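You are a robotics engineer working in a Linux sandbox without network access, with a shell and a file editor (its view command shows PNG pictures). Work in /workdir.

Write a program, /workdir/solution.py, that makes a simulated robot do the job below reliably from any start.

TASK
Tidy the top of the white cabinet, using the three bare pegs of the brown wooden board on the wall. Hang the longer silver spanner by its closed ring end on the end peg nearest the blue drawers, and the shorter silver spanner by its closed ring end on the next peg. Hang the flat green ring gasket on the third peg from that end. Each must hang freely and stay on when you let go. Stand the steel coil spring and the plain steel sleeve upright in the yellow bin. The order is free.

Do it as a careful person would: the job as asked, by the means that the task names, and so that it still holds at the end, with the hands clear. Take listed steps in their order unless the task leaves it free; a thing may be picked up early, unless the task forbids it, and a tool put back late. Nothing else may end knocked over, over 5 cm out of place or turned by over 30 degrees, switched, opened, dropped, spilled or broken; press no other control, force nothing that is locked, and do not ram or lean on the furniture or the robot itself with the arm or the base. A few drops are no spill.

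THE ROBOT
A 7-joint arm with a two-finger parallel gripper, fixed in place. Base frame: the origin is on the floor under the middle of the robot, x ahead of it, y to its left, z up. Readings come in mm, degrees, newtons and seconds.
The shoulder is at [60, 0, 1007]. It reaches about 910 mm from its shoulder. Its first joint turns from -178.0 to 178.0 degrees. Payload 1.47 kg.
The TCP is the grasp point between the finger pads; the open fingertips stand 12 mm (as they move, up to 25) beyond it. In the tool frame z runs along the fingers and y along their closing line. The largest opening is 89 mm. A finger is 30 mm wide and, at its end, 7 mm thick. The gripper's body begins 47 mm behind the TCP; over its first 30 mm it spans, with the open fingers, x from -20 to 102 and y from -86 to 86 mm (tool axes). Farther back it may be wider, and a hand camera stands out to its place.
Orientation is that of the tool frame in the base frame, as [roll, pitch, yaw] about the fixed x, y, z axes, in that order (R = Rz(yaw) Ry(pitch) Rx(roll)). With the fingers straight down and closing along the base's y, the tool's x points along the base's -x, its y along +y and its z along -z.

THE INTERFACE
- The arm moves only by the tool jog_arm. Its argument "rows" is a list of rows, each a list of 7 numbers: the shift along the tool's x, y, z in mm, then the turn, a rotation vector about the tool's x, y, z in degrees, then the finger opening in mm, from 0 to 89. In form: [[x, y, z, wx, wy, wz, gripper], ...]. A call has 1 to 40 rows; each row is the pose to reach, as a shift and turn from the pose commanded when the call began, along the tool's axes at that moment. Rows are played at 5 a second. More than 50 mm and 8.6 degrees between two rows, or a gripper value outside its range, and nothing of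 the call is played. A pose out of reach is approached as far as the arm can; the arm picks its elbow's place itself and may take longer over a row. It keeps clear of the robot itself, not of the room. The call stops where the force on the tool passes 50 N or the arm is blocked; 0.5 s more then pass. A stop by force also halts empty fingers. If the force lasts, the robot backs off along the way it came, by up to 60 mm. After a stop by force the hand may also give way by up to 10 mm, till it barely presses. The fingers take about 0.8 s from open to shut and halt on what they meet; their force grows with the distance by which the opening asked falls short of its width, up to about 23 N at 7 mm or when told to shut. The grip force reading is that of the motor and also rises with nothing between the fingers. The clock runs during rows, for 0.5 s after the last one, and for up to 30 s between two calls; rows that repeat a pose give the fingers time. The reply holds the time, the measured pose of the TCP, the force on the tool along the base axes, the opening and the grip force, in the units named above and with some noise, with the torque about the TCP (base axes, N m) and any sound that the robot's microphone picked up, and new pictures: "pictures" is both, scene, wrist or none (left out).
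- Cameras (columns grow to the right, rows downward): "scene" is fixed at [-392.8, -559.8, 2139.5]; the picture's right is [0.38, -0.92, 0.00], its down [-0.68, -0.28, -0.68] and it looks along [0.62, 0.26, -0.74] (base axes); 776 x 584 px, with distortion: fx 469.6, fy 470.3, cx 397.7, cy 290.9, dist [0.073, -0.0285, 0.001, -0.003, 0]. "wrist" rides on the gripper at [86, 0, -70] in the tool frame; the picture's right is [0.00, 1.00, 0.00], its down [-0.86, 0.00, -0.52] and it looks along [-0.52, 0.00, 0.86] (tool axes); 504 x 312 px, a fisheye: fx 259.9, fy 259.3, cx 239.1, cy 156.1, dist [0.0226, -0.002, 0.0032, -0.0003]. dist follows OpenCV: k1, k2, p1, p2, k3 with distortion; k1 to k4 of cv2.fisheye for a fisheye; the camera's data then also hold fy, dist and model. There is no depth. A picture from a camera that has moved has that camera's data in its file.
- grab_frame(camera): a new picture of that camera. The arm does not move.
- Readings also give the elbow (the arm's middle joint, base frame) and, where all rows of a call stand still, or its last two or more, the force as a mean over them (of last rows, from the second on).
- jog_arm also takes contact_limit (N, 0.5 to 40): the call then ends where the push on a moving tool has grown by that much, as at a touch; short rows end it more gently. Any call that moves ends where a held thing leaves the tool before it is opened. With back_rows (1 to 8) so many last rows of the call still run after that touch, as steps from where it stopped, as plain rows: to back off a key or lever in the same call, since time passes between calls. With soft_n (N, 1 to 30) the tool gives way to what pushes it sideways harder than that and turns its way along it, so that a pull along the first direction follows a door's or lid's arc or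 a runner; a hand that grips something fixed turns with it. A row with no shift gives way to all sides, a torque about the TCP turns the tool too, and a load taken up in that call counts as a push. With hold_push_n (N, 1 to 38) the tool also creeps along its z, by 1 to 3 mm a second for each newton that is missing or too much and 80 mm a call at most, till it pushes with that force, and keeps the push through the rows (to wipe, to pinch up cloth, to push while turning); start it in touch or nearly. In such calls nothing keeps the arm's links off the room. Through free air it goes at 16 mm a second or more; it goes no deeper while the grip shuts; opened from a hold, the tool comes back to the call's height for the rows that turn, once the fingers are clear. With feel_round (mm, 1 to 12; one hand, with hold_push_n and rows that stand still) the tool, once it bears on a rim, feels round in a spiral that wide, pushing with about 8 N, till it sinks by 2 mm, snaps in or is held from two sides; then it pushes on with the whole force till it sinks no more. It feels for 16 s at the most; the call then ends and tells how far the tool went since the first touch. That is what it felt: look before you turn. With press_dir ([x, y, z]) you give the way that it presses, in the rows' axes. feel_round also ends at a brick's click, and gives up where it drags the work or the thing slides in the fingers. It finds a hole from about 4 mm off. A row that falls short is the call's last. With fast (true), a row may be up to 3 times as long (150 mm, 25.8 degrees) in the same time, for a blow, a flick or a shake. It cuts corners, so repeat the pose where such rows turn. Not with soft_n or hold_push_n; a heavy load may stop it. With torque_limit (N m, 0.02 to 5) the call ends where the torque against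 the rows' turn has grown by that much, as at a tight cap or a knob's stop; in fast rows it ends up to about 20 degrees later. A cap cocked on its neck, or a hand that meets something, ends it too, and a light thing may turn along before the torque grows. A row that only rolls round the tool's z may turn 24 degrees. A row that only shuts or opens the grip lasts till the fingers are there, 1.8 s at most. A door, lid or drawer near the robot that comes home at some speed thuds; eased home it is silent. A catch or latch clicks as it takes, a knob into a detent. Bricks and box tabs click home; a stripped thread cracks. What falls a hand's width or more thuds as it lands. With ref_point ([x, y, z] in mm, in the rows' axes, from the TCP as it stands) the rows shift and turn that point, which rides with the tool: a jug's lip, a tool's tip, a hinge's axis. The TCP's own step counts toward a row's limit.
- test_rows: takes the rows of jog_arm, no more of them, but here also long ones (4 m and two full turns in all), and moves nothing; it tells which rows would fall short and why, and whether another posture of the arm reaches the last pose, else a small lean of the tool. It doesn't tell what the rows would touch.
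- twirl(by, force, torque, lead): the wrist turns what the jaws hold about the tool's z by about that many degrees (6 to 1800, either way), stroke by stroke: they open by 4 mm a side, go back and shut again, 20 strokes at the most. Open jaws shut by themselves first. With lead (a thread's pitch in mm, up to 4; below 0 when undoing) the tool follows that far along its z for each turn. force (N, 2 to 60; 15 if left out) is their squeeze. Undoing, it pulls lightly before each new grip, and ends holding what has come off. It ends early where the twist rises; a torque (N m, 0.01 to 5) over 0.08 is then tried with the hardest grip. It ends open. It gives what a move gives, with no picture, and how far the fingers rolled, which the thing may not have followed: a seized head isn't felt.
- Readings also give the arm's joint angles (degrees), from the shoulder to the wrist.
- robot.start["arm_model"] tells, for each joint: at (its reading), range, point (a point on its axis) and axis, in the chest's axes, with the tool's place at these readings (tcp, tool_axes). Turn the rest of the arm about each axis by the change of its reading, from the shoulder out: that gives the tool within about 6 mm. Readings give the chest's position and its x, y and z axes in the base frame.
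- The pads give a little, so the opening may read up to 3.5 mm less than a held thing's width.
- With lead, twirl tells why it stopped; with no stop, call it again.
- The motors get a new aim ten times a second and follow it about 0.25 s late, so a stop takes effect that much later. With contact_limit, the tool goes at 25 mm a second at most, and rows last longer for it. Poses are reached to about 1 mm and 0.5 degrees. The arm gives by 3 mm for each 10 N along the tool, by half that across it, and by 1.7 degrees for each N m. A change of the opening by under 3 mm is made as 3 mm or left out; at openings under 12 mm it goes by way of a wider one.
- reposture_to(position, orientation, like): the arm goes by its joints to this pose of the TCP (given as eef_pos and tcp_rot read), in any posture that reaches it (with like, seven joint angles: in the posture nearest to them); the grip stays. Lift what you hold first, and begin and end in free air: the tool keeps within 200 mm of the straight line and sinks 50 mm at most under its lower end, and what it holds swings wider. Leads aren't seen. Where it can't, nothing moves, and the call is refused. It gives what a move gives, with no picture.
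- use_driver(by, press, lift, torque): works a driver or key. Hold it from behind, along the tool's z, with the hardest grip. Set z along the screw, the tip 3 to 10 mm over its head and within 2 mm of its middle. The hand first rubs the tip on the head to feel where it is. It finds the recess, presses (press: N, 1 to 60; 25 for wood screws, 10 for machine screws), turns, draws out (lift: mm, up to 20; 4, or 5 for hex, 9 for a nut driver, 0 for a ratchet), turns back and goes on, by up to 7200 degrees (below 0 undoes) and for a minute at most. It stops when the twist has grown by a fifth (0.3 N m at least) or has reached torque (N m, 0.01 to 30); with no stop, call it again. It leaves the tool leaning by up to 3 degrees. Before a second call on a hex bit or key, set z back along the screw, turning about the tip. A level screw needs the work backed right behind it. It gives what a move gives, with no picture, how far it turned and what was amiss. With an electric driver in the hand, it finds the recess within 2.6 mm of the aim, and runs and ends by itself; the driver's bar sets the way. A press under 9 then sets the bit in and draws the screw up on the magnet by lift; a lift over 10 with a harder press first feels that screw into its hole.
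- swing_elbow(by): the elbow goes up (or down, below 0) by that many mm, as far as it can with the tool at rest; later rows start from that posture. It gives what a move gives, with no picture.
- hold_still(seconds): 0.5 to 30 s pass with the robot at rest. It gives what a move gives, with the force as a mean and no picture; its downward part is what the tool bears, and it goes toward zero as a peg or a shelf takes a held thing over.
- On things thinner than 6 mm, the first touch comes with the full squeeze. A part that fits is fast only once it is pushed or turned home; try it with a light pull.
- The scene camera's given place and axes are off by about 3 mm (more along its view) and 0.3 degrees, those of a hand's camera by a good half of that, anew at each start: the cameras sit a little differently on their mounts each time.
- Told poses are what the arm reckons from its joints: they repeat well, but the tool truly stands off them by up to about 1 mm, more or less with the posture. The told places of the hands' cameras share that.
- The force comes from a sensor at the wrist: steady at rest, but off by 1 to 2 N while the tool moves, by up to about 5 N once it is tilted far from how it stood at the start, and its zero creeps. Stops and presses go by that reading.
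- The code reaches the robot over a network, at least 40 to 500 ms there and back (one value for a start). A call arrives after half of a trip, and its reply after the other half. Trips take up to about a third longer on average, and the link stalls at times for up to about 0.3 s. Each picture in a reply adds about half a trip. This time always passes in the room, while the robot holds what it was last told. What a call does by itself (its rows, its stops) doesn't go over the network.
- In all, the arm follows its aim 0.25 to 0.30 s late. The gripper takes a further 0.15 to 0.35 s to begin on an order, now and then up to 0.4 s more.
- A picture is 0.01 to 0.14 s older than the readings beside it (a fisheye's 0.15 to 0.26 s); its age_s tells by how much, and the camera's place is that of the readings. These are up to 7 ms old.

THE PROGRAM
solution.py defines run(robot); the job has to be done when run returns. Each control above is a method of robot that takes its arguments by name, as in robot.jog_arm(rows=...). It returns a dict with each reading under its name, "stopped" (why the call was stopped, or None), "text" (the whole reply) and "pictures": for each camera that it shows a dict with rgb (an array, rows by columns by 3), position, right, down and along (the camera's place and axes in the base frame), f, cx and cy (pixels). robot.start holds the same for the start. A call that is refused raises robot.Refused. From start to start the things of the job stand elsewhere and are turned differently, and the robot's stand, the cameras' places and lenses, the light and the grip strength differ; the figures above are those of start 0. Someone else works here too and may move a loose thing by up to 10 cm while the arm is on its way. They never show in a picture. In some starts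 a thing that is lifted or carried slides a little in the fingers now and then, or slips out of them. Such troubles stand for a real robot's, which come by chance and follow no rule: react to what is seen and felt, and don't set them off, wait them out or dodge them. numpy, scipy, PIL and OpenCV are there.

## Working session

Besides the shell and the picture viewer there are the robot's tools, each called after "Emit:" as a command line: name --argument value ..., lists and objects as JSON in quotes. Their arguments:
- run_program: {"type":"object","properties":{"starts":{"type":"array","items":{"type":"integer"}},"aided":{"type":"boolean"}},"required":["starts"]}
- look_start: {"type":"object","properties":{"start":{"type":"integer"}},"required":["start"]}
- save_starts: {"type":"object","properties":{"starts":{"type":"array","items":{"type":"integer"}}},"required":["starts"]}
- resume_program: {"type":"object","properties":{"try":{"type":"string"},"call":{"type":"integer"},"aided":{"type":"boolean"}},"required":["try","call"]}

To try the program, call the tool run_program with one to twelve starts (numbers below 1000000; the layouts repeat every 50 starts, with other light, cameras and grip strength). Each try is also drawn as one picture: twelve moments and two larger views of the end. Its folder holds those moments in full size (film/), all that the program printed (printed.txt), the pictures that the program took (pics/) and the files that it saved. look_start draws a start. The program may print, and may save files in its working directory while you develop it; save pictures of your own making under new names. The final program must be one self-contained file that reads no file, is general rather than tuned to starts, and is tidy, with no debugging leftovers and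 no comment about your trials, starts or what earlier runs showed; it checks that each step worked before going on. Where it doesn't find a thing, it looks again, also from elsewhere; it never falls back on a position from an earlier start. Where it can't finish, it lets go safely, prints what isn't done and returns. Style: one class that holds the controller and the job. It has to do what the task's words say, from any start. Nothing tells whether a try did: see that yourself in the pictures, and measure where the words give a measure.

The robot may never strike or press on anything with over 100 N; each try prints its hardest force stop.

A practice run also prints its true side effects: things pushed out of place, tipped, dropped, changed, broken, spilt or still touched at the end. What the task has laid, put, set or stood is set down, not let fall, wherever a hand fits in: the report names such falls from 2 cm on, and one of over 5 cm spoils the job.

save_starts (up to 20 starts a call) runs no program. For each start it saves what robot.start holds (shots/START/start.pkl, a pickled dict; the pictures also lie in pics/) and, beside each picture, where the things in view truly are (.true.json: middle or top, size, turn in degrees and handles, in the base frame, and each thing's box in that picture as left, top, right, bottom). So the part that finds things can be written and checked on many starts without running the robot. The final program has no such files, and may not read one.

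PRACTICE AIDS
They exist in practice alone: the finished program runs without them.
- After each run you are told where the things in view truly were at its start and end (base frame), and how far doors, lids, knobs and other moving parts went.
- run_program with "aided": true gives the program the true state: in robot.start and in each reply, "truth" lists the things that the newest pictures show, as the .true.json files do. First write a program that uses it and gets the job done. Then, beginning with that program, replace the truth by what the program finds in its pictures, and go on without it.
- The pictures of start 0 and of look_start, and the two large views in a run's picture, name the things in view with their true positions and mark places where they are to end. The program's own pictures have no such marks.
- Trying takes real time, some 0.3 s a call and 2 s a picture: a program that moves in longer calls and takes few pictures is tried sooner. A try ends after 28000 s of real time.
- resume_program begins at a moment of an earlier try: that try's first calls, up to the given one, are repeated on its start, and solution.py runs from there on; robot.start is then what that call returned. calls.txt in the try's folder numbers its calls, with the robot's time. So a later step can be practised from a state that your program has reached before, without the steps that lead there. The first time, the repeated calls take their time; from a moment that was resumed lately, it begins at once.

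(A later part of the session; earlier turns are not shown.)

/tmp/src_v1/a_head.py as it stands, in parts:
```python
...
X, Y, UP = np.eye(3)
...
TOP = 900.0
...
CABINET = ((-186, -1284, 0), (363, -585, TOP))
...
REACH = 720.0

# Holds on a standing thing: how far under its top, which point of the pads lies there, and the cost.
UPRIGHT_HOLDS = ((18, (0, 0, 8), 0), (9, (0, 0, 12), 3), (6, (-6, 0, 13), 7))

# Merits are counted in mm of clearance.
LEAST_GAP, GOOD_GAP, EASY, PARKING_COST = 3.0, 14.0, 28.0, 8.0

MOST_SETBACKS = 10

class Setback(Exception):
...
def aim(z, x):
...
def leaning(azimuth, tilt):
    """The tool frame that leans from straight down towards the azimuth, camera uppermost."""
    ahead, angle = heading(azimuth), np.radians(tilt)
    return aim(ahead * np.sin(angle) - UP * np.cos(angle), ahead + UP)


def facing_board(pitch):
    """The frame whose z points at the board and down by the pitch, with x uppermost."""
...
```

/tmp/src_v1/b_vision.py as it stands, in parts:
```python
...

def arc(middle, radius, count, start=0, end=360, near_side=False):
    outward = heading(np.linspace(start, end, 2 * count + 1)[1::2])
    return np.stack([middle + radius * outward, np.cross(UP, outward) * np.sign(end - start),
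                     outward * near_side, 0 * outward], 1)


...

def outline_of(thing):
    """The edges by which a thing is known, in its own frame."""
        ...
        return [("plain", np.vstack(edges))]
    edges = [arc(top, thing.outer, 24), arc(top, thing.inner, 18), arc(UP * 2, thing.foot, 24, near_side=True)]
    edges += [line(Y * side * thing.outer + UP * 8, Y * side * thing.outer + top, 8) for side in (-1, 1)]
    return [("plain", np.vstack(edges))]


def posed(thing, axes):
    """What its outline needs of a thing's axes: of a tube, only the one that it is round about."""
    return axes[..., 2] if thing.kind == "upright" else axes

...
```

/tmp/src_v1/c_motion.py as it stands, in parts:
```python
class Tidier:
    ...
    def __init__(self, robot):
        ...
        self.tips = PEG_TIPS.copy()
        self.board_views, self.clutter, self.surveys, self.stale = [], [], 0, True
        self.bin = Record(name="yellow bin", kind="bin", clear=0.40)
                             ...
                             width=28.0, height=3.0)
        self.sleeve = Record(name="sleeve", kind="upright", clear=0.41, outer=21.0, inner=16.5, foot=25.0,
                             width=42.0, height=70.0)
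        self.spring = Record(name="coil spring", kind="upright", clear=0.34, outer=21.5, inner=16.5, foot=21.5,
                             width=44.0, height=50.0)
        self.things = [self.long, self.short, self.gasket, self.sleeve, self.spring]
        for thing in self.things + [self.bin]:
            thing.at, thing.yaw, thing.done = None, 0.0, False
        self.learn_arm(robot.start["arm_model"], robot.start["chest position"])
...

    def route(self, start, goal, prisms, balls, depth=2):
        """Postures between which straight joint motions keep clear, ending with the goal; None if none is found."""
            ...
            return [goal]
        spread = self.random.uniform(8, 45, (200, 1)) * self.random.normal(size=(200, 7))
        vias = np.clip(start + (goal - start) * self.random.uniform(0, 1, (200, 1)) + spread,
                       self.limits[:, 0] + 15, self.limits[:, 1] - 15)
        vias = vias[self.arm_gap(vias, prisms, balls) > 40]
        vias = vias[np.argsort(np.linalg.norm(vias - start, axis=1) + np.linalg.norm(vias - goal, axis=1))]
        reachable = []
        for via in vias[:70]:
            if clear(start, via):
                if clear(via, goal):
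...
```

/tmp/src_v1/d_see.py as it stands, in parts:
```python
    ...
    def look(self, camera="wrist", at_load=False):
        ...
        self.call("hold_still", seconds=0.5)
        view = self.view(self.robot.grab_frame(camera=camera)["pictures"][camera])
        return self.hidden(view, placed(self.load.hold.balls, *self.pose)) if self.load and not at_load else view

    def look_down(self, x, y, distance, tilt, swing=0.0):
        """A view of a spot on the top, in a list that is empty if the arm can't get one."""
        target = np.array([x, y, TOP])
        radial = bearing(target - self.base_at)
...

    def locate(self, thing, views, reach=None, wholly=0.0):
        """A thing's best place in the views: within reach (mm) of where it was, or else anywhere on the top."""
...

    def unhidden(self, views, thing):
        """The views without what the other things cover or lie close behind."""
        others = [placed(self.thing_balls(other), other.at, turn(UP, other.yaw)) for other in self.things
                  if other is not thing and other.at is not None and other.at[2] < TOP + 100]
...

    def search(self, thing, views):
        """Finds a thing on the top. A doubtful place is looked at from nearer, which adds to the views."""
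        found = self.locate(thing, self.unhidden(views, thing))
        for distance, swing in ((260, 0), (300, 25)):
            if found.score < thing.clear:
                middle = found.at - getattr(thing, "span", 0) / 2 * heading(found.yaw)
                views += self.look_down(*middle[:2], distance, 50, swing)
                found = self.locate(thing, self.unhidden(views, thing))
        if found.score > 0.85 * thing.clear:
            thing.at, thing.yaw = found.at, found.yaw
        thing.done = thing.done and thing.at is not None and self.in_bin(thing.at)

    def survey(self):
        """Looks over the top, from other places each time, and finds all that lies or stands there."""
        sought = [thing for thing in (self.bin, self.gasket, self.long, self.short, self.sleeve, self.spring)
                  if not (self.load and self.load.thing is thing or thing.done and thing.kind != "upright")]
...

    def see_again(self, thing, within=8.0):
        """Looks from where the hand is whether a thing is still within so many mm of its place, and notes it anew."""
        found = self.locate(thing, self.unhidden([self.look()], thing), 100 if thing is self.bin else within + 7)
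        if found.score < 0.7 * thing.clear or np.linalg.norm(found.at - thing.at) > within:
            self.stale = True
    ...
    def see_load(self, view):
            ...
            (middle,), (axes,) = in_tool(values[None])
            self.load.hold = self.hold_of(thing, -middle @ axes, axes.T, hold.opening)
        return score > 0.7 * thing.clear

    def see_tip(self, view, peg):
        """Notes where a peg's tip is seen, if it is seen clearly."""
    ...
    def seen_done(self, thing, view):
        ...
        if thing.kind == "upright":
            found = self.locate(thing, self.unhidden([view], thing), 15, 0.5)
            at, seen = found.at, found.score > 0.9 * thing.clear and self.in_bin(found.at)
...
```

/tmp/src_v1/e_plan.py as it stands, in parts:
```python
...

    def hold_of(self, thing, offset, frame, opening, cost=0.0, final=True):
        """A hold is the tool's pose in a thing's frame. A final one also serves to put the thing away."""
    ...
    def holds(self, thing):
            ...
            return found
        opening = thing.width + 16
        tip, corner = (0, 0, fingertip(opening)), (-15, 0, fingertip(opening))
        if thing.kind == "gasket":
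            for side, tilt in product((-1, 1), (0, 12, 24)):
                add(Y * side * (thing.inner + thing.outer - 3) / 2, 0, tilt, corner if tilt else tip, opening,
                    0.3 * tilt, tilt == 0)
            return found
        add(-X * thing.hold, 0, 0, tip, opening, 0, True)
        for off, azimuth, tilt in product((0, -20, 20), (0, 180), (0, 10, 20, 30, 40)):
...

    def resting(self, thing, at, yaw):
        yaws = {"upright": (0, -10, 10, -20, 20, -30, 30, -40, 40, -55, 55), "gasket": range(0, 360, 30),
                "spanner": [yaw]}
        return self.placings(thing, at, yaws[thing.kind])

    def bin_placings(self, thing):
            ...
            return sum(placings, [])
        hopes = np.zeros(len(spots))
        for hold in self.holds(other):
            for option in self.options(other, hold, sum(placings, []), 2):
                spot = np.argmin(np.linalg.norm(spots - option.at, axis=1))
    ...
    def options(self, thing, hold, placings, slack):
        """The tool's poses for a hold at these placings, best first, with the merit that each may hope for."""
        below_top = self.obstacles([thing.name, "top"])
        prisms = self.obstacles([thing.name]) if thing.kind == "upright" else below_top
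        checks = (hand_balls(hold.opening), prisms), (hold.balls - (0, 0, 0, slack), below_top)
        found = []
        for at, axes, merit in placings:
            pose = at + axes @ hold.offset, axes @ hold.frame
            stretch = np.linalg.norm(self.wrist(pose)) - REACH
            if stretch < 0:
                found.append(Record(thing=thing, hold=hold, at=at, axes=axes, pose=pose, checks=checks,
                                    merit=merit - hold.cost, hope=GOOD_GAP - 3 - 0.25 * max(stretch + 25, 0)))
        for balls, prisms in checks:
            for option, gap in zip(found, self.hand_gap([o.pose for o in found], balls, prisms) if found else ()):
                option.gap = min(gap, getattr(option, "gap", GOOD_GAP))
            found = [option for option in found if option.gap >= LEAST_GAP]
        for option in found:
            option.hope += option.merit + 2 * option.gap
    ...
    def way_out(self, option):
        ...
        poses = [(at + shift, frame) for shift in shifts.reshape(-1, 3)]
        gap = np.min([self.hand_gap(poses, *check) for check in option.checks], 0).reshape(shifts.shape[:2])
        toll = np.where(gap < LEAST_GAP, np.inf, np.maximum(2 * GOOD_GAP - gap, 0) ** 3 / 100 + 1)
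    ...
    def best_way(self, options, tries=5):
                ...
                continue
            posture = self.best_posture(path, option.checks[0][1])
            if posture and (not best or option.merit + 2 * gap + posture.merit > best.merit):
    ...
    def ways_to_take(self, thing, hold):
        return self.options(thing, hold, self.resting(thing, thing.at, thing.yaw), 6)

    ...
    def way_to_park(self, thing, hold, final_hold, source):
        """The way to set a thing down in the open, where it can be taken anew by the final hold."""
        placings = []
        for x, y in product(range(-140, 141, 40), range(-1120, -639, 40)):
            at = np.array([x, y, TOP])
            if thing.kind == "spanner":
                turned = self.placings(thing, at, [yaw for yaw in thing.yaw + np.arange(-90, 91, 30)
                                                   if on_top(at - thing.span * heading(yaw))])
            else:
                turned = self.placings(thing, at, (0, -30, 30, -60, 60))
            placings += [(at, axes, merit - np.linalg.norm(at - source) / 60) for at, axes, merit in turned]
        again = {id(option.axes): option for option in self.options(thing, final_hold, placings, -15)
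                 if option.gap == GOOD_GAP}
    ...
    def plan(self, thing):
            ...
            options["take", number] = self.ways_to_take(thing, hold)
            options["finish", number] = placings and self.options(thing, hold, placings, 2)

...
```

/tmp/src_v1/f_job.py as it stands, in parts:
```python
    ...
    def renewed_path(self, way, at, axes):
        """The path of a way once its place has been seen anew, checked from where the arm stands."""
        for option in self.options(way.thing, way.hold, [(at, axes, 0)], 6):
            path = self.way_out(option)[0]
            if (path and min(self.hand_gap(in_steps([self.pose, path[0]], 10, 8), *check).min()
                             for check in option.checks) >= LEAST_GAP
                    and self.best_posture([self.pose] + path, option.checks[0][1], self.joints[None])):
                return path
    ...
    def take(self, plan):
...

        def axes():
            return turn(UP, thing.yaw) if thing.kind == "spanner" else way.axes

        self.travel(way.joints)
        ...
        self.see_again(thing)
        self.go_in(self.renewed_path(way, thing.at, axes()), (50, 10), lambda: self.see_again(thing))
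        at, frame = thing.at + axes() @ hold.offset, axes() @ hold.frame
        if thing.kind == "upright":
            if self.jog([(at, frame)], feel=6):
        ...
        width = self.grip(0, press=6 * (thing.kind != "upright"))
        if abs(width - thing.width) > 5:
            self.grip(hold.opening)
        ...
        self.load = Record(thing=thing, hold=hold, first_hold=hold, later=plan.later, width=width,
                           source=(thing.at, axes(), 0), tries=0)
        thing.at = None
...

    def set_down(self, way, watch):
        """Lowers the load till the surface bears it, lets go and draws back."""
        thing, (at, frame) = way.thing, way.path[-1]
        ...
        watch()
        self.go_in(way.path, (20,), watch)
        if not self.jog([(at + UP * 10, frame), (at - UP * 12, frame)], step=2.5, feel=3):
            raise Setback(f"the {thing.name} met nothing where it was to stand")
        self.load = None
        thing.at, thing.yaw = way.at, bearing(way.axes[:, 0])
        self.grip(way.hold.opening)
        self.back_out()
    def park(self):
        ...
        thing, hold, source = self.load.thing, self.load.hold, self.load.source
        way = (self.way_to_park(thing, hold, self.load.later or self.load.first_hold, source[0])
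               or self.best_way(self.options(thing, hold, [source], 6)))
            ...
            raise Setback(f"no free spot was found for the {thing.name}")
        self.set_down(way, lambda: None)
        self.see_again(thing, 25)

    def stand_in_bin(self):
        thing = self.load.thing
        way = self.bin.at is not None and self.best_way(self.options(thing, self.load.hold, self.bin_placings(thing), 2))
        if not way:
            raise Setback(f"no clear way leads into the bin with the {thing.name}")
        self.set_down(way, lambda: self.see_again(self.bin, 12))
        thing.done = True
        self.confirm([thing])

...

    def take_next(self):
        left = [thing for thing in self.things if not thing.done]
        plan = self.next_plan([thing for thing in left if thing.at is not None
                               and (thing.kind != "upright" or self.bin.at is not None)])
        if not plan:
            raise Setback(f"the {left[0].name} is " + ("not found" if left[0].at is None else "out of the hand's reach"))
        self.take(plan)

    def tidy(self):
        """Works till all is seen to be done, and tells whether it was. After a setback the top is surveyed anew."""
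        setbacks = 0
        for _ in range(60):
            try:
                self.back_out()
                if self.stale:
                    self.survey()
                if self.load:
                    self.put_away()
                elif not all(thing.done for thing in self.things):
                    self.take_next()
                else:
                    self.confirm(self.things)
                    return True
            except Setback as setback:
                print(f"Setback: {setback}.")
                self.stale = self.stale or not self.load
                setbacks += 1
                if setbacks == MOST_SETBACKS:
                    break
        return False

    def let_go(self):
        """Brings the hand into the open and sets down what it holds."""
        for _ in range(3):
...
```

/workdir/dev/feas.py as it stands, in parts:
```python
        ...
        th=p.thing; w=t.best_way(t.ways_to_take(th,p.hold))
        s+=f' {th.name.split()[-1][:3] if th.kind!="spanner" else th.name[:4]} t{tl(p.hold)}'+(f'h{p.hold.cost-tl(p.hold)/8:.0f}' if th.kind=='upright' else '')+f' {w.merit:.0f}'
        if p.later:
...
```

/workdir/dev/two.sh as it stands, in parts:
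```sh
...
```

```bash
cd /workdir && cat > /tmp/ed.py <<'E'
import re
def sub(f,a,b,n=1):
    p='/workdir/src/'+f; s=open(p).read()
    assert s.count(a)>=1,(f,a)
    assert n==0 or s.count(a)==n,(f,a,s.count(a))
    open(p,'w').write(s.replace(a,b))
E
cat > /tmp/e1.py <<'E'
exec(open('/tmp/ed.py').read())
for f in ('b_vision.py','c_motion.py','d_see.py','e_plan.py','f_job.py'): sub(f,'"upright"','"tube"',0)
# head
sub('a_head.py','''    ahead, angle = heading(azimuth), np.radians(tilt)
    return aim(ahead * np.sin(angle) - UP * np.cos(angle), ahead + UP)
''','''    return turn(UP, azimuth) @ turn(-Y, tilt) * (1, -1, -1)
''')
sub('a_head.py','''def facing_board(pitch):''','''def axes_of(thing):
    """A thing's own axes. A tube's z runs from its foot to its top; where it lies, its x points down."""
    return turn(UP, thing.yaw) @ turn(Y, thing.tilt)


def facing_board(pitch):''')
sub('a_head.py','''# Holds on a standing thing:''','''# Holds on a standing tube:''')
sub('a_head.py','''# Merits are''','''# Holds on a lying tube: the tool's tilt from the tube's axis, and its roll. At a roll of 90 it takes the two ends.
LYING_HOLDS = ((56, 0), (65, 0), (75, 0), (90, 0), (105, 0), (120, 0), (135, 0), (90, 90), (90, -90),
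               (35, 180), (45, 180), (60, 180), (75, 180), (90, 180), (105, 180), (120, 180))

# Merits are''')
sub('a_head.py','MOST_SETBACKS = 10','MOST_SETBACKS, MOST_VAIN_SURVEYS = 30, 3')
# vision
sub('b_vision.py','''def arc(middle, radius, count, start=0, end=360, near_side=False):
    outward = heading(np.linspace(start, end, 2 * count + 1)[1::2])
    return np.stack([middle + radius * outward, np.cross(UP, outward) * np.sign(end - start),
                     outward * near_side, 0 * outward], 1)
''','''def arc(middle, radius, count, start=0, end=360):
    outward = heading(np.linspace(start, end, 2 * count + 1)[1::2])
    return np.stack([middle + radius * outward, np.cross(UP, outward) * np.sign(end - start), 0 * outward, 0 * outward], 1)


def tube_end(middle, normal, outer, inner):
    """A tube's end: its two rims where it faces the camera, and the near side of the outer one where it doesn't."""
    face, side = np.vstack([arc(middle, outer, 24), arc(middle, inner, 18)]), arc(middle, outer, 24)
    face[:, 2], side[:, 2], side[:, 3] = normal, unit(side[:, 0] - middle), normal
    return face, side
''')
sub('b_vision.py','def outline_of(thing):','def outline_of(thing, lying=False):')
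sub('b_vision.py','''    edges = [arc(top, thing.outer, 24), arc(top, thing.inner, 18), arc(UP * 2, thing.foot, 24, near_side=True)]
    edges += [line(Y * side * thing.outer + UP * 8, Y * side * thing.outer + top, 8) for side in (-1, 1)]
    return [("plain", np.vstack(edges))]
''','''    upper, lower = tube_end(top, UP, thing.outer, thing.inner), tube_end(UP * 1.5, -UP, thing.foot, thing.inner)
    edges = [line(Y * side * thing.outer + UP * 8, Y * side * thing.outer + top, 10) for side in (-1, 1)]
    return [("plain", np.vstack(edges + [upper[0], lower[1]] + [upper[1], lower[0]] * lying))]
''')
# motion
sub('c_motion.py','''clear=0.41, outer=21.0, inner=16.5, foot=25.0,
                             width=42.0, height=70.0)''','''clear=0.41, outer=21.5, inner=17.0, foot=26.0,
                             width=44.0, height=70.0, lying=93.7)''')
sub('c_motion.py','''                             width=44.0, height=50.0)''','''                             width=44.0, height=50.0, lying=90.0)''')
sub('c_motion.py','thing.at, thing.yaw, thing.done = None, 0.0, False','thing.at, thing.yaw, thing.tilt, thing.done = None, 0.0, 0.0, False')
sub('c_motion.py','''            if thing.kind == "tube":
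                found.append(prism(thing.at + UP * thing.height / 2,''','''            if thing.tilt:
                middle = thing.at + heading(thing.yaw) * thing.height / 2
                found.append(prism(middle, (thing.height / 2, thing.foot, thing.foot), thing.yaw))
            elif thing.kind == "tube":
                found.append(prism(thing.at + UP * thing.height / 2,''')
sub('c_motion.py','''        spread = self.random.uniform(8, 45, (200, 1)) * self.random.normal(size=(200, 7))
        vias = np.clip(start + (goal - start) * self.random.uniform(0, 1, (200, 1)) + spread,
                       self.limits[:, 0] + 15, self.limits[:, 1] - 15)
        vias = vias[self.arm_gap(vias, prisms, balls) > 40]
        vias = vias[np.argsort(np.linalg.norm(vias - start, axis=1) + np.linalg.norm(vias - goal, axis=1))]
        reachable = []
        for via in vias[:70]:
''','''        vias, reachable = self.detours(start, goal), []
        for via in vias[self.arm_gap(vias, prisms, balls) > 35][:90]:
''')
sub('c_motion.py','''    def route(self, start''','''    def detours(self, start, goal, count=400):
        """Random postures between two, the shortest detours first. Half keep the tool near the straight line."""
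        first, last = self.tool(*self.links(np.array([start, goal])))[0]
        part, spread = self.random.uniform(0, 1, (count, 1)), self.random.uniform(3, 45, (count, 1))
        vias = start + (goal - start) * part + spread * self.random.normal(size=(count, 7))
        at, frames = self.tool(*self.links(vias))
        at[::2] = (first + (last - first) * part + 60 * self.random.normal(size=(count, 3)))[::2]
        vias = np.clip(self.solve(vias, (at, frames), 6)[0], self.limits[:, 0] + 15, self.limits[:, 1] - 15)
        return vias[np.argsort(sum(np.linalg.norm(vias - joints, axis=1) + 0.3 * np.linalg.norm(at - end, axis=1)
                                   for joints, end in ((start, first), (goal, last))))]

    def route(self, start''')
# see
s=open('/workdir/src/d_see.py').read()
a=s.index('    def locate('); b=s.index('    def unhidden(')
s=s[:a]+'''    def floor(self, points):
        """The height of what a tube rests on at these points."""
        return TOP + BIN.wall * self.in_bin(points)

    def locate(self, thing, views, tilt, reach=None, wholly=0.0):
        """A thing's best place in the views: within reach (mm) of where it was, or else anywhere on the top."""
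        ahead = -thing.height / 2 if tilt else getattr(thing, "span", 0) / 2
        turning = 1.7 if tilt else 0.5 * (thing.kind in ("spanner", "bin"))
        (low, high), margin = np.array(CABINET)[:, :2], 10 if tilt else 20

        def place(values):
            middle = np.column_stack([np.clip(values[:, :2], low + margin, high - margin), np.full(len(values), TOP)])
            if thing.kind == "tube":
                middle[:, 2] = self.floor(middle) + thing.foot * bool(tilt)
            return middle + ahead * heading(values[:, 2]), posed(thing, turns_about(UP, values[:, 2]) @ turn(Y, tilt))

        def best(start, reach, step, *how):
            values, score = self.fit(views, outline_of(thing, bool(tilt)), place, start, reach,
                                     (step, step, turning * step), *how)
            return Record(at=place(values[None])[0][0], yaw=values[2], tilt=tilt, score=score, values=values)

        if reach:
            start = [*(thing.at - ahead * heading(thing.yaw))[:2], thing.yaw]
            return best(start, (reach, reach, min(reach * turning, 50)), max(reach / 5, 3), 40, wholly, 0.05)
        found = best([*(low + high) / 2, 0], (*(high - low) / 2, 180), 12 if tilt else 20 if turning else 8, 300, 1.0)
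        if turning:
            turned = best(found.values + (0, 0, 180), (12, 12, 12 * turning), 3, 40, 1.0)
            return max(found, turned, key=lambda it: it.score)
        return found

'''+s[b:]
a=s.index('    def search('); b=s.index('    def survey(')
s=s[:a]+'''    def search(self, thing, views):
        """Finds a thing on the top; a tube may stand or lie. A doubtful place is looked at from nearer."""
        for distance, swing in ((260, 0), (300, 25), (None, None)):
            open_views = self.unhidden(views, thing)
            found = self.locate(thing, open_views, 0)
            if found.score < thing.clear and thing.kind == "tube":
                found = max(found, self.locate(thing, open_views, thing.lying), key=lambda it: it.score)
            if found.score >= thing.clear or not distance:
                break
            views += self.look_down(*found.values[:2], distance, 50, swing)
        if found.score > 0.85 * thing.clear:
            thing.at, thing.yaw, thing.tilt = found.at, found.yaw, found.tilt
        thing.done = thing.done and thing.at is not None and not thing.tilt and self.in_bin(thing.at)

'''+s[b:]
open('/workdir/src/d_see.py','w').write(s)
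sub('d_see.py','other.at, turn(UP, other.yaw)) for other','other.at, axes_of(other)) for other')
sub('d_see.py','''        found = self.locate(thing, self.unhidden([self.look()], thing), 100 if thing is self.bin else within + 7)
''','''        views = self.unhidden([view or self.look()], thing)
        found = self.locate(thing, views, thing.tilt, 100 if thing is self.bin else within + 7)
''')
sub('d_see.py','def see_again(self, thing, within=8.0):','def see_again(self, thing, within=8.0, view=None):')
sub('d_see.py','self.locate(thing, self.unhidden([view], thing), 15, 0.5)','self.locate(thing, self.unhidden([view], thing), 0, 15, 0.5)')
sub('d_see.py','''        view = self.view(self.robot.grab_frame(camera=camera)["pictures"][camera])
        return self.hidden(view, placed(self.load.hold.balls, *self.pose)) if self.load and not at_load else view
''','''        view = self.view(self.robot.grab_frame(camera=camera)["pictures"][camera])
        return view if at_load else self.past_load(view)

    def past_load(self, view):
        return self.hidden(view, placed(self.load.hold.balls, *self.pose)) if self.load else view
''')
sub('d_see.py','''    def see_tip(self''','''    def see_slide(self, view):
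        """Looks whether a tube has slid down in the fingers, which is a setback: it has to be taken anew.

        Its top is the widest ring that shows clearly.
        """
        (at, frame), thing, hold = self.pose, self.load.thing, self.load.hold
        axes, slides = frame @ hold.frame.T, np.arange(-4, 43, 2.0)
        shifts = np.array(list(product(-slides, np.arange(-6, 6.1, 0.75), np.arange(-2, 2.1, 0.5))))[:, (1, 2, 0)]
        scores = self.agreement([view], [("plain", arc(UP * (thing.height - 1), thing.outer, 36))],
                                at + (shifts - hold.offset) @ axes.T, np.tile(axes[:, 2], (len(shifts), 1)), 0)
        scores = scores.reshape(len(slides), -1).max(1)
        slide = slides[np.argmax(scores > 0.75 * scores.max())]
        if slide > 11:
            self.load.hold = self.hold_of(thing, hold.offset + UP * (slide + 4), hold.frame, hold.width)
            self.load.later = self.load.first_hold
            raise Setback(f"the {thing.name} has slid down in the fingers")

    def see_tip(self''')
sub('d_see.py','-middle @ axes, axes.T, hold.opening)','-middle @ axes, axes.T, hold.width)')
# plan
s=open('/workdir/src/e_plan.py').read()
a=s.index('    def hold_of('); b=s.index('        opening = thing.width + 16\n')
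s=s[:a]+'''    def hold_of(self, thing, offset, frame, width, cost=0.0, final=True):
        """A hold is the tool's pose in a thing's frame. A final one also serves to put the thing away."""
        balls = placed(self.thing_balls(thing), -offset @ frame, frame.T)
        return Record(offset=offset, frame=frame, width=width, opening=round(width + 16), balls=balls, cost=cost,
                      final=final, lying=False)

    def lying_hold(self, thing, tilt, roll):
        """A hold on a lying tube. Unless the hand can stand the tube up by it, it can only lay it elsewhere."""
        frame, lying = leaning(0, tilt) @ turn(UP, roll), tilt > (45 if roll else 75)
        if abs(roll) == 90:
            spot, depth, width = thing.height / 2, fingertip(thing.height) - 4, thing.height
        else:
            spot, depth, width = thing.height - 20, 14, thing.width
        hold = self.hold_of(thing, UP * spot - frame[:, 2] * depth, frame, width,
                            abs(tilt - 65) / 10 + PARKING_COST * lying, not lying and not roll)
        hold.lying = lying
        return hold

    def holds(self, thing):
        """The ways to hold a thing."""
        found = []

        def add(spot, azimuth, tilt, on_pad, cost, final):
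            frame = leaning(azimuth, tilt)
            found.append(self.hold_of(thing, spot - frame @ on_pad, frame, thing.width, cost, final))

        if thing.kind == "tube":
            for tilt, (below_top, on_pad, cost) in product((12, 22, 29, 35, 40, 45, 50, 56, 65), UPRIGHT_HOLDS):
                add(UP * (thing.height - below_top), 0, tilt, on_pad, cost + tilt / 8, True)
            return found + [self.lying_hold(thing, *angles) for angles in LYING_HOLDS if thing.tilt]
'''+s[b:]
open('/workdir/src/e_plan.py','w').write(s)
sub('e_plan.py','''        opening = thing.width + 16
        tip, corner = (0, 0, fingertip(opening)), (-15, 0, fingertip(opening))
''','''        tip = UP * fingertip(thing.width + 16)
        corner = tip - 15 * X
''')
sub('e_plan.py','''corner if tilt else tip, opening,
                    0.3 * tilt, tilt == 0)''','''corner if tilt else tip,
                    0.3 * tilt, tilt == 0)''')
sub('e_plan.py','0, 0, tip, opening, 0, True)','0, 0, tip, 0, True)')
sub('e_plan.py','''corner if tilt else tip, opening,
                0.3 * tilt + abs(off) / 5, False)''','''corner if tilt else tip, 0.3 * tilt + abs(off) / 5, False)''')
sub('e_plan.py','''    def resting(self, thing, at, yaw):
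        yaws = {"tube": (0, -10, 10, -20, 20, -30, 30, -40, 40, -55, 55), "gasket": range(0, 360, 30),
                "spanner": [yaw]}
        return self.placings(thing, at, yaws[thing.kind])
''','''    def resting(self, thing):
        """The placings of a thing where it is. A lying tube may be taken as rolled, and the spring from either end."""
        if not thing.tilt:
            yaws = {"tube": (0, -10, 10, -20, 20, -30, 30, -40, 40, -55, 55), "gasket": range(0, 360, 30),
                    "spanner": [thing.yaw]}
            return self.placings(thing, thing.at, yaws[thing.kind])
        axes = axes_of(thing)
        ends = [(thing.at, axes), (thing.at + axes[:, 2] * thing.height, axes * (1, -1, -1))]
        return [(at, frame @ turn(UP, roll), -abs(roll) / 15) for at, frame in ends[:1 + (thing is self.spring)]
                for roll in range(-60, 61, 10)]
''')
sub('e_plan.py','''        below_top = self.obstacles([thing.name, "top"])
        prisms = self.obstacles([thing.name]) if thing.kind == "tube" else below_top
        checks = (hand_balls(hold.opening), prisms), (hold.balls - (0, 0, 0, slack), below_top)
        found = []
        for at, axes, merit in placings:
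            pose = at + axes @ hold.offset, axes @ hold.frame
            stretch = np.linalg.norm(self.wrist(pose)) - REACH
            if stretch < 0:
                found.append(Record(thing=thing, hold=hold, at=at, axes=axes, pose=pose, checks=checks,
                                    merit=merit - hold.cost, hope=GOOD_GAP - 3 - 0.25 * max(stretch + 25, 0)))
        for balls, prisms in checks:
            for option, gap in zip(found, self.hand_gap([o.pose for o in found], balls, prisms) if found else ()):
                option.gap = min(gap, getattr(option, "gap", GOOD_GAP))
            found = [option for option in found if option.gap >= LEAST_GAP]
''','''        prisms, hand = self.obstacles([thing.name, "top"]), hand_balls(hold.opening)
        parts, found = (hand, hold.balls - (0, 0, 0, slack)), []
        for at, axes, merit in placings:
            pose = at + axes @ hold.offset, axes @ hold.frame
            stretch = np.linalg.norm(self.wrist(pose)) - REACH
            if stretch < 0 and (thing.kind != "tube" or pose[0][2] + (hand @ (*pose[1][2], -1)).min()
                                > self.floor(at) + 5):
                found.append(Record(thing=thing, hold=hold, at=at, axes=axes, pose=pose, parts=parts, prisms=prisms,
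                                    merit=merit - hold.cost, hope=GOOD_GAP - 3 - 0.25 * max(stretch + 25, 0),
                                    gap=GOOD_GAP))
        for balls in parts:
            for option, gap in zip(found, self.hand_gap([o.pose for o in found], balls, prisms) if found else ()):
                option.gap = min(gap, option.gap)
            found = [option for option in found if option.gap >= LEAST_GAP]
''')
sub('e_plan.py','back = -option.axes[:, 0] if option.thing.kind == "tube" else -X','back = -option.axes[:, 0] if option.thing.kind == "tube" and option.axes[2, 2] > 0.5 else -X')
sub('e_plan.py','''np.min([self.hand_gap(poses, *check) for check in option.checks], 0).reshape(shifts.shape[:2])''','''np.min([self.hand_gap(poses, balls, option.prisms) for balls in option.parts], 0).reshape(shifts.shape[:2])''')
sub('e_plan.py','self.best_posture(path, option.checks[0][1])','self.best_posture(path, self.obstacles([option.thing.name]))')
sub('e_plan.py','self.resting(thing, thing.at, thing.yaw), 6)','self.resting(thing), 11 if thing.tilt else 6)')
sub('e_plan.py','''        """The way to set a thing down in the open, where it can be taken anew by the final hold."""
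        placings = []
''','''        """The way to set a thing down in the open, where it can be taken anew by the final hold.

        A tube that can't be stood up by this hold is laid so that it can be by the next.
        """
        placings, final_hold = [], self.lying_hold(thing, 65, 0) if hold.lying else final_hold
''')
sub('e_plan.py','''            else:
                turned = self.placings(thing, at, (0, -30, 30, -60, 60))
''','''            elif hold.lying:
                turned = [(at + UP * thing.foot, axes @ turn(Y, thing.lying), merit)
                          for _, axes, merit in self.placings(thing, at, range(-150, 181, 30))]
            else:
                turned = self.placings(thing, at, (0, -30, 30, -60, 60, -90, 90))
''')
sub('e_plan.py','options["finish", number] = placings and self.options(thing, hold, placings, 2)','options["finish", number] = placings and hold.final and self.options(thing, hold, placings, 2)')
sub('e_plan.py','''        hopes = np.zeros(len(spots))
        for hold in self.holds(other):
''','''        hopes = np.zeros(len(spots))
        for hold in filter(lambda hold: hold.final, self.holds(other)):
''')
# job
sub('f_job.py','''            if (path and min(self.hand_gap(in_steps([self.pose, path[0]], 10, 8), *check).min()
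                             for check in option.checks) >= LEAST_GAP
                    and self.best_posture([self.pose] + path, option.checks[0][1], self.joints[None])):''','''            if (path and self.hand_gap(in_steps([self.pose, path[0]], 10, 8), option.parts[0],
                                       option.prisms).min() >= LEAST_GAP
                    and self.best_posture([self.pose] + path, self.obstacles([way.thing.name]), self.joints[None])):''')
sub('f_job.py','[(at, axes, 0)], 6):','[(at, axes, 0)], 11 if way.thing.tilt else 6):')
sub('f_job.py','''        def axes():
            return turn(UP, thing.yaw) if thing.kind == "spanner" else way.axes
''','''        shifted, turned = (way.at - thing.at) @ axes_of(thing), axes_of(thing).T @ way.axes

        def placing():
            return thing.at + axes_of(thing) @ shifted, axes_of(thing) @ turned
''')
sub('f_job.py','''way, thing.at, axes()), (50, 10), lambda: self.see_again(thing))
        at, frame = thing.at + axes() @ hold.offset, axes() @ hold.frame
''','''way, *placing()), (50, 10), lambda: self.see_again(thing))
        source, axes = placing()
        at, frame = source + axes @ hold.offset, axes @ hold.frame
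''')
sub('f_job.py','abs(width - thing.width) > 5','abs(width - hold.width) > 5')
sub('f_job.py','source=(thing.at, axes(), 0), tries=0)','source=(source, axes, 0), tries=0)')
sub('f_job.py','''        if thing.kind != "tube" and not plan.later:
            self.see_load(self.look(at_load=True))
''','''        if thing.kind == "tube" and not thing.tilt:
            self.see_slide(self.look(at_load=True))
        elif thing.kind != "tube" and not plan.later:
            self.see_load(self.look(at_load=True))
''')
sub('f_job.py','''    def set_down(self, way, watch):
        """Lowers the load till the surface bears it, lets go and draws back."""''','''    def set_down(self, way, height, watch):
        """Lowers the load, from the height on gently, till the surface bears it; lets go and draws back."""''')
sub('f_job.py','self.go_in(way.path, (20,), watch)','self.go_in(way.path, (height,), watch)')
sub('f_job.py','(at - UP * 12, frame)], step=2.5, feel=3)','(at - UP * 15, frame)], step=2.5, feel=3)')
sub('f_job.py','''        thing.at, thing.yaw = way.at, bearing(way.axes[:, 0])
''','''        thing.at, thing.yaw = way.at, bearing(way.axes[:, 1]) - 90
        thing.tilt = thing.lying if way.axes[2, 2] < 0.5 else 0.0
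''')
sub('f_job.py','self.load.later or self.load.first_hold, source[0])','self.load.later or self.load.first_hold, self.pose[0])')
sub('f_job.py','self.set_down(way, lambda: None)','self.set_down(way, 45 if thing.kind == "tube" else 20, lambda: None)')
sub('f_job.py','''    def stand_in_bin(self):
        thing = self.load.thing
''','''    def stand_in_bin(self):
        def watch():
            view = self.look(at_load=True)
            self.see_slide(view)
            self.see_again(self.bin, 12, self.past_load(view))

        thing = self.load.thing
''')
sub('f_job.py','self.set_down(way, lambda: self.see_again(self.bin, 12))','self.set_down(way, 20, watch)')
s=open('/workdir/src/f_job.py').read()
a=s.index('    def take_next('); b=s.index('    def let_go(')
s=s[:a]+'''    def take_next(self):
        left = [thing for thing in self.things if not thing.done]
        plan = self.next_plan([thing for thing in left if thing.at is not None
                               and (thing.kind != "tube" or self.bin.at is not None)])
        self.vain_surveys = 0 if plan else self.vain_surveys + 1
        if not plan:
            raise Setback(f"the {left[0].name} is " + ("not found" if left[0].at is None else "out of the hand's reach"))
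        self.take(plan)

    def tidy(self):
        """Works till all is seen to be done, and tells whether it was. After a setback the top is surveyed anew."""
        setbacks = 0
        for _ in range(4 * MOST_SETBACKS):
            try:
                self.back_out()
                if self.stale:
                    self.survey()
                if self.load:
                    self.put_away()
                elif not all(thing.done for thing in self.things):
                    self.take_next()
                else:
                    self.confirm(self.things)
                    return True
            except Setback as setback:
                print(f"Setback: {setback}.")
                self.stale = self.stale or not self.load
                setbacks += 1
                if setbacks == MOST_SETBACKS or self.vain_surveys == MOST_VAIN_SURVEYS:
                    break
        return False

'''+s[b:]
open('/workdir/src/f_job.py','w').write(s)
sub('c_motion.py','self.board_views, self.clutter, self.surveys, self.stale = [], [], 0, True','self.board_views, self.clutter = [], []\n        self.surveys, self.vain_surveys, self.stale = 0, 0, True')
E
python /tmp/e1.py && sed -i "s/th.kind=='upright'/th.kind=='tube'/g" dev/feas.py && (export OMP_NUM_THREADS=1; python dev/feas.py $(seq 0 2 29) > /tmp/a.txt 2>&1 & sleep 2; python dev/feas.py $(seq 1 2 29) > /tmp/b.txt 2>&1; wait; cat /tmp/a.txt /tmp/b.txt | sort -n | cut -c1-190)
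```

```text
 0  long t0 37/39| shor t0 39/39| gas t0 39/39| sle t22h0 36/29| spr t45h7 9/14| 3s
 1  long t20 34 PARK31| long t0 40/35| shor t0 41/38| gas t0 39/39| spr t40h0 31/24| sle t50h3 29/27| 6s
 2  long t0 38/38| shor t0 35/38| gas t0 39/38| sle t29h0 34/34| spr t40h0 32 PARK26| spr t12h3 33/34| 6s
 3  long t0 35/39| shor t0 39/39| gas t0 40/38| sle t40h3 30/29| spr t45h7 10/24| 3s
 4  long t0 38/39| shor t0 39/39| gas t0 39/38| spr t45h7 24/13| sle t65h3 25/10| 14s
 5  long t0 36/39| shor t0 36/38| gas t0 39/38| sle t35h3 30/29| spr t35h7 26/26| 3s
 6  long t0 39 PARK38| long t0 39/39| shor t0 35/39| gas t0 39/38| spr t40h0 33/30| sle t45h3 29/29| 5s
 7  long t0 35/36| shor t0 39/38| gas t0 39/38| sle t29h0 35/32| spr t40h0 33 PARK27| spr t12h3 34/31| 5s
 8  long t0 39 PARK38| long t0 39/36| shor t0 39 PARK38| shor t0 37/38| gas t0 39/38| spr t40h0 31/24| sle t45h0 24/17| 14s
 9  long t0 33/37| shor t0 39/38| gas t0 39/38| spr t40h0 32/23| sle t45h0 27/13| 10s
10  long t0 36/39| shor t0 37/39| gas t0 39/39| sle t40h3 30/31| spr t29h7 29/29| 2s
11  long t0 33/37| shor t0 39/38| gas t0 39/38| spr t45h3 14/20| sle t40h0 32/16| 15s
12  long t0 34/35| shor t0 34/39| gas t0 39/39| sle t40h3 30/26| spr t29h7 27/26| 4s
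13  long t0 35/39| shor t0 35/38| gas t0 39/38| sle t35h3 31/28| spr t35h3 29/24| 3s
14  long t0 35/38| shor t0 40/39| gas t0 38/39| sle t50h3 28/27| spr t40h7 22/21| 5s
15  long t0 36/38| shor t0 40/38| gas t0 39/39| spr t35h0 34/28| sle t29h0 35/33| 2s
16  long t0 37/37| shor t0 35/39| gas t0 40/38| sle t50h3 28/27| spr t40h0 32 PARK27| spr t22h3 33/29| 9s
17  long t0 34/38| shor t0 39/38| gas t0 39/37| sle t22h0 36/35| spr t40h0 32 PARK25| spr t12h3 33/34| 4s
18  long t0 36/39| shor t0 38/39| gas t0 40/38| spr t40h0 33/26| sle t50h3 28/25| 7s
19  long t0 38 PARK38| long t0 39/37| shor t0 40/39| gas t0 39/38| spr t45h0 30/21| sle t45h0 9/11| 14s
20  long t20 32 PARK32| long t0 39/39| shor t0 36/39| gas t0 39/38| spr t35h0 34/30| sle t50h3 28/27| 5s
21  long t0 37/38| shor t0 39/39| gas t0 39/38| sle t50h3 28/28| spr t29h7 26/28| 5s
22  long t0 36/38| shor t0 38/38| gas t0 39/39| sle t50h3 29/22| spr t35h7 28/25| 4s
23  long t0 33/37| shor t0 39/38| gas t0 39/38| sle t45h3 27/28| spr t29h7 27/27| 6s
24  long t0 36/39| shor t0 39/39| gas t0 40/38| sle t35h0 34/30| spr t22h3 33/31| 3s
25  long t0 33/38| shor t0 35/38| gas t0 38/38| spr t40h0 31/22| sle t56h7 22/23| 9s
26  long t0 30/36| shor t0 39/38| gas t0 39/38| spr t29h0 35/31| sle t50h3 26/27| 4s
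27  long t0 35/39| shor t0 37/39| gas t0 39/39| sle t22h0 37/31| spr t35h3 30/23| 3s
28  long t0 39 PARK38| long t0 39/39| shor t0 35/38| gas t0 38/38| spr t45h0 30/24| sle t50h0 31 PARK24| sle t35h0 33/26| 14s
29  long t0 36/38| shor t0 39/39| gas t0 39/38| sle t40h3 30/23| spr t35h7 21/26| 4s
```

```bash
cd /workdir && cat > dev/lie.py <<'E'
import sys; sys.path.insert(0,'/workdir/dev')
from off import *
part=int(sys.argv[1]); N=int(sys.argv[2]); rng=np.random.default_rng(100+part+int(sys.argv[3] if len(sys.argv)>3 else 0))
def tl(h): return f'{np.degrees(np.arccos(np.clip(-h.frame[2,2],-1,1))):.0f}'+('e' if abs(h.frame[2,1])>.5 else 'f' if h.frame[1,1]>0 else '')
def finish(t,th):
    s=''; worst=99
    for n in range(5):
        p=t.plan(th)
        if not p: return s+' NOPLAN',-99
        w=t.best_way(t.ways_to_take(th,p.hold)); s+=f' T{tl(p.hold)} {w.merit:.0f}'; worst=min(worst,w.merit)
        if p.later:
            w=t.way_to_park(th,p.hold,p.later,w.path[0][0])
            if not w: return s+' NOPARK',-99
            th.at=w.at; th.yaw=bearing(w.axes[:,1])-90; th.tilt=th.lying if w.axes[2,2]<.5 else 0; s+=f' {"LAY" if th.tilt else "PARK"}{w.merit:.0f}|'
        else:
            w=t.best_way(t.options(th,p.hold,t.bin_placings(th),2)); return s+f'/{w.merit:.0f}',worst
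    return s+' LOOP',-99
if __name__=='__main__':
  for k in range(N):
    i=rng.integers(30); t=make(i)
    for x in t.things[:3]: x.done=True; x.at=t.tips[x.peg]+(0,45,-20)
    th=(t.sleeve,t.spring)[rng.integers(2)]
    while True:
        c=np.array([rng.uniform(-160,349),rng.uniform(-1200,-600),TOP]); th.yaw=rng.uniform(-180,180); th.tilt=th.lying
        if rng.random()<.2: c[0]=372-th.foot*abs(np.sin(np.radians(th.yaw)))-th.height/2*abs(np.cos(np.radians(th.yaw)))
        c[2]=t.floor(c)+th.foot; th.at=c-heading(th.yaw)*th.height/2
        b=placed(t.thing_balls(th),th.at,axes_of(th))
        if (gaps(b[:,:3],t.obstacles([th.name,'top']))-b[:,3]).min()>-3: break
    t0=time.time(); s,w=finish(t,th)
    print(f'{i:2d} {th.name[-6:]} x {c[0]:4.0f} y {c[1]:5.0f} yaw {bearing(heading(th.yaw)) if 0 else 0:.0f}'[:-6],'bin' if t.in_bin(c) else '   ',f'stand {t.base_at[:2]}',s,f'{time.time()-t0:.0f}s',flush=True)
E
sed -i "s/t0=time.time(); s,w=finish(t,th)/t0=time.time(); y0=th.yaw; s,w=finish(t,th)/; s/ yaw {bearing(heading(th.yaw)) if 0 else 0:.0f}'\[:-6\]/ yaw {y0:4.0f}'/" dev/lie.py; timeout 560 bash dev/two.sh lie 40 | sort -k4,4n | cut -c1-150
```

```text
 8 sleeve x -160 y  -995 yaw  -83     stand [-525. -684.]  T56 37/22 2s
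25 sleeve x -148 y  -654 yaw  151     stand [-475. -734.]  T75 37 PARK29| T29 32/22 9s
 3 spring x -147 y -1163 yaw -132     stand [-525. -584.]  T65 39 PARK34| T12 38/33 3s
25 sleeve x -134 y  -659 yaw  -45     stand [-475. -734.]  T56 37/18 2s
 3 spring x -123 y  -886 yaw   17     stand [-525. -584.]  T65 40 PARK30| T12 38/33 3s
15 sleeve x -116 y  -735 yaw  -20     stand [-525. -534.]  T56 39/28 1s
17 sleeve x -111 y  -627 yaw   32     stand [-425. -684.]  T65 40 PARK30| T22 37/35 5s
15 spring x -108 y  -802 yaw   11     stand [-525. -534.]  T50 30/23 1s
13 spring x -106 y  -757 yaw -139     stand [-525. -584.]  T50 30/20 1s
10 spring x  -84 y  -864 yaw   23     stand [-575. -534.]  T65 40 PARK30| T22 33/26 2s
14 sleeve x  -50 y  -781 yaw -115     stand [-475. -534.]  T56 28/23 1s
11 sleeve x  -47 y  -778 yaw  170     stand [-525. -684.]  T56 36/16 3s
18 sleeve x  -40 y  -625 yaw  -45     stand [-475. -634.]  T56 38/24 2s
21 sleeve x  -24 y  -627 yaw  151     stand [-475. -534.]  T56 26/26 1s
24 spring x  -23 y  -979 yaw  -69     stand [-525. -584.]  T50 29/21 1s
15 spring x  -15 y  -822 yaw   29     stand [-525. -534.]  T50 31/23 1s
 1 spring x  -14 y  -902 yaw   69     stand [-576. -634.]  T50 30/18 1s
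 7 spring x  -13 y  -624 yaw  -78     stand [-525. -684.]  T65 38 PARK31| T12 35/29 3s
17 sleeve x  -10 y  -986 yaw   61     stand [-425. -684.]  T65 39 PARK31| T22 36/35 3s
12 sleeve x   -6 y  -963 yaw   74     stand [-576. -634.]  T56 39/27 2s
 7 sleeve x    3 y  -690 yaw  -13     stand [-525. -684.]  T90f 28 LAY21| T65 40 PARK31| T29 35/32 6s
24 spring x   14 y  -897 yaw  132     stand [-525. -584.]  T50 27/21 1s
 2 spring x   22 y  -764 yaw  -23     stand [-475. -734.]  T65 39 PARK30| T12 35/31 3s
 9 spring x   23 y  -729 yaw   33     stand [-525. -684.]  T50 28/18 1s
18 spring x   29 y -1167 yaw  -90 bin stand [-475. -634.]  T105f 23 LAY22| T65 37 PARK27| T29 31/30 5s
25 spring x   33 y  -865 yaw  173     stand [-475. -734.]  T50 25/16 2s
11 sleeve x   34 y  -602 yaw   51     stand [-525. -684.]  T56 30/16 3s
21 spring x   39 y  -987 yaw   55     stand [-475. -534.]  T75 38 PARK32| T12 35/28 4s
11 spring x   64 y  -997 yaw -169     stand [-525. -684.]  T50 28/17 2s
 0 spring x   95 y  -920 yaw -153 bin stand [-525. -584.]  NOPLAN 1s
10 sleeve x   99 y  -875 yaw -147     stand [-575. -534.]  T90e 23 LAY26| T65 39 PARK31| T40 29/31 5s
25 sleeve x  104 y  -659 yaw   77     stand [-475. -734.]  T56 35/18 2s
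13 sleeve x  106 y -1146 yaw  102 bin stand [-525. -584.]  NOPLAN 1s
11 sleeve x  129 y  -626 yaw  103     stand [-525. -684.]  T56 39/16 3s
14 sleeve x  142 y -1027 yaw  118     stand [-475. -534.]  T56 29/23 2s
23 spring x  144 y -1027 yaw -165 bin stand [-525. -684.]  NOPLAN 2s
13 spring x  148 y  -848 yaw  101     stand [-525. -584.]  T50 30/20 1s
14 sleeve x  170 y  -917 yaw   26     stand [-475. -534.]  NOPLAN 1s
 5 spring x  177 y  -810 yaw  -74     stand [-475. -634.]  T90e 26 LAY26| T65 39 PARK29| T22 36/32 5s
28 sleeve x  177 y -1163 yaw -116     stand [-525. -584.]  NOPLAN 2s
26 spring x  180 y  -918 yaw  169     stand [-525. -684.]  T90e 20 LAY26| T65 39 PARK30| T12 38/35 5s
 6 sleeve x  181 y  -894 yaw   62     stand [-525. -584.]  T90e 27 LAY25| T65 38 PARK31| T29 32/29 6s
23 spring x  187 y  -668 yaw   -9     stand [-525. -684.]  T56 35 PARK29| T40 25/22 5s
24 spring x  187 y  -917 yaw -169     stand [-525. -584.]  NOPLAN 1s
19 spring x  189 y  -656 yaw  -69     stand [-475. -734.]  T50 30/17 2s
16 spring x  191 y  -616 yaw    3     stand [-475. -734.]  T65 35 PARK28| T22 34/26 4s
14 spring x  204 y -1147 yaw -165     stand [-475. -534.]  NOPLAN 1s
18 sleeve x  207 y -1180 yaw  -35     stand [-475. -634.]  NOPLAN 1s
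10 spring x  237 y  -937 yaw  -80     stand [-575. -534.]  NOPLAN 1s
 7 sleeve x  242 y  -735 yaw   32     stand [-525. -684.]  T90e 26 LAY25| T65 40 PARK31| T29 35/32 5s
28 spring x  257 y  -637 yaw  111     stand [-525. -584.]  T50 28/20 1s
 4 spring x  274 y  -605 yaw  -98     stand [-375. -434.]  T35f 28 PARK33| T45 24/13 5s
 9 sleeve x  278 y  -670 yaw  -29     stand [-525. -684.]  T135 23 LAY16| T56 39/19 5s
10 spring x  282 y  -982 yaw  170     stand [-575. -534.]  NOPLAN 1s
16 sleeve x  294 y  -710 yaw  147     stand [-475. -734.]  T56 37 PARK28| T35 33/32 5s
13 spring x  315 y  -632 yaw  -53     stand [-525. -584.]  NOPLAN 1s
 1 sleeve x  324 y  -927 yaw   89     stand [-576. -634.]  NOPLAN 1s
10 spring x  325 y  -604 yaw   70     stand [-575. -534.]  T90e 26 LAY25| T65 40 PARK30| T22 34/26 4s
27 sleeve x  327 y  -642 yaw  -55     stand [-525. -584.]  T90e 16 LAY23| T56 39/27 3s
 1 sleeve x  328 y  -957 yaw  -35     stand [-576. -634.]  NOPLAN 1s
 2 sleeve x  329 y  -981 yaw -148     stand [-475. -734.]  T45f 20 PARK28| T12 37/34 3s
26 sleeve x  331 y  -637 yaw  -55     stand [-525. -684.]  T90e 8 LAY24| T56 39/30 4s
 9 sleeve x  333 y -1158 yaw  -63     stand [-525. -684.]  NOPLAN 2s
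25 sleeve x  336 y  -748 yaw  110     stand [-475. -734.]  T90e 15 LAY23| T56 38/18 5s
 6 spring x  338 y  -964 yaw  -64     stand [-525. -584.]  NOPLAN 1s
 0 spring x  339 y -1172 yaw  147     stand [-525. -584.]  NOPLAN 1s
12 spring x  339 y -1150 yaw  131     stand [-576. -634.]  NOPLAN 1s
14 spring x  339 y  -955 yaw  -40     stand [-475. -534.]  NOPLAN 1s
16 sleeve x  339 y -1064 yaw  102     stand [-475. -734.]  NOPLAN 1s
18 spring x  340 y -1035 yaw   56     stand [-475. -634.]  NOPLAN 1s
 4 spring x  341 y  -774 yaw  -62     stand [-375. -434.]  T90e -2 LAY25| T65 39 PARK30| T45 24/13 7s
 6 sleeve x  342 y  -905 yaw  -98     stand [-525. -584.]  NOPLAN 1s
 8 spring x  343 y -1065 yaw  167     stand [-525. -684.]  NOPLAN 1s
10 sleeve x  343 y  -706 yaw  -96     stand [-575. -534.]  T90e 14 LAY24| T65 40 PARK31| T40 29/31 5s
28 spring x  343 y  -654 yaw   68     stand [-525. -584.]  NOPLAN 1s
 4 spring x  346 y -1135 yaw  -78     stand [-375. -434.]  NOPLAN 1s
17 spring x  347 y  -613 yaw  -81     stand [-425. -684.]  T90e 9 LAY25| T65 39 PARK29| T12 35/32 8s
23 spring x  347 y  -899 yaw   98     stand [-525. -684.]  NOPLAN 1s
29 spring x  347 y  -925 yaw   99     stand [-475. -534.]  T90e 14 LAY24| T50 22/19 3s
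17 spring x  348 y -1069 yaw   85     stand [-425. -684.]  T90e 15 LAY23| T65 39 PARK30| T12 35/32 5s
```

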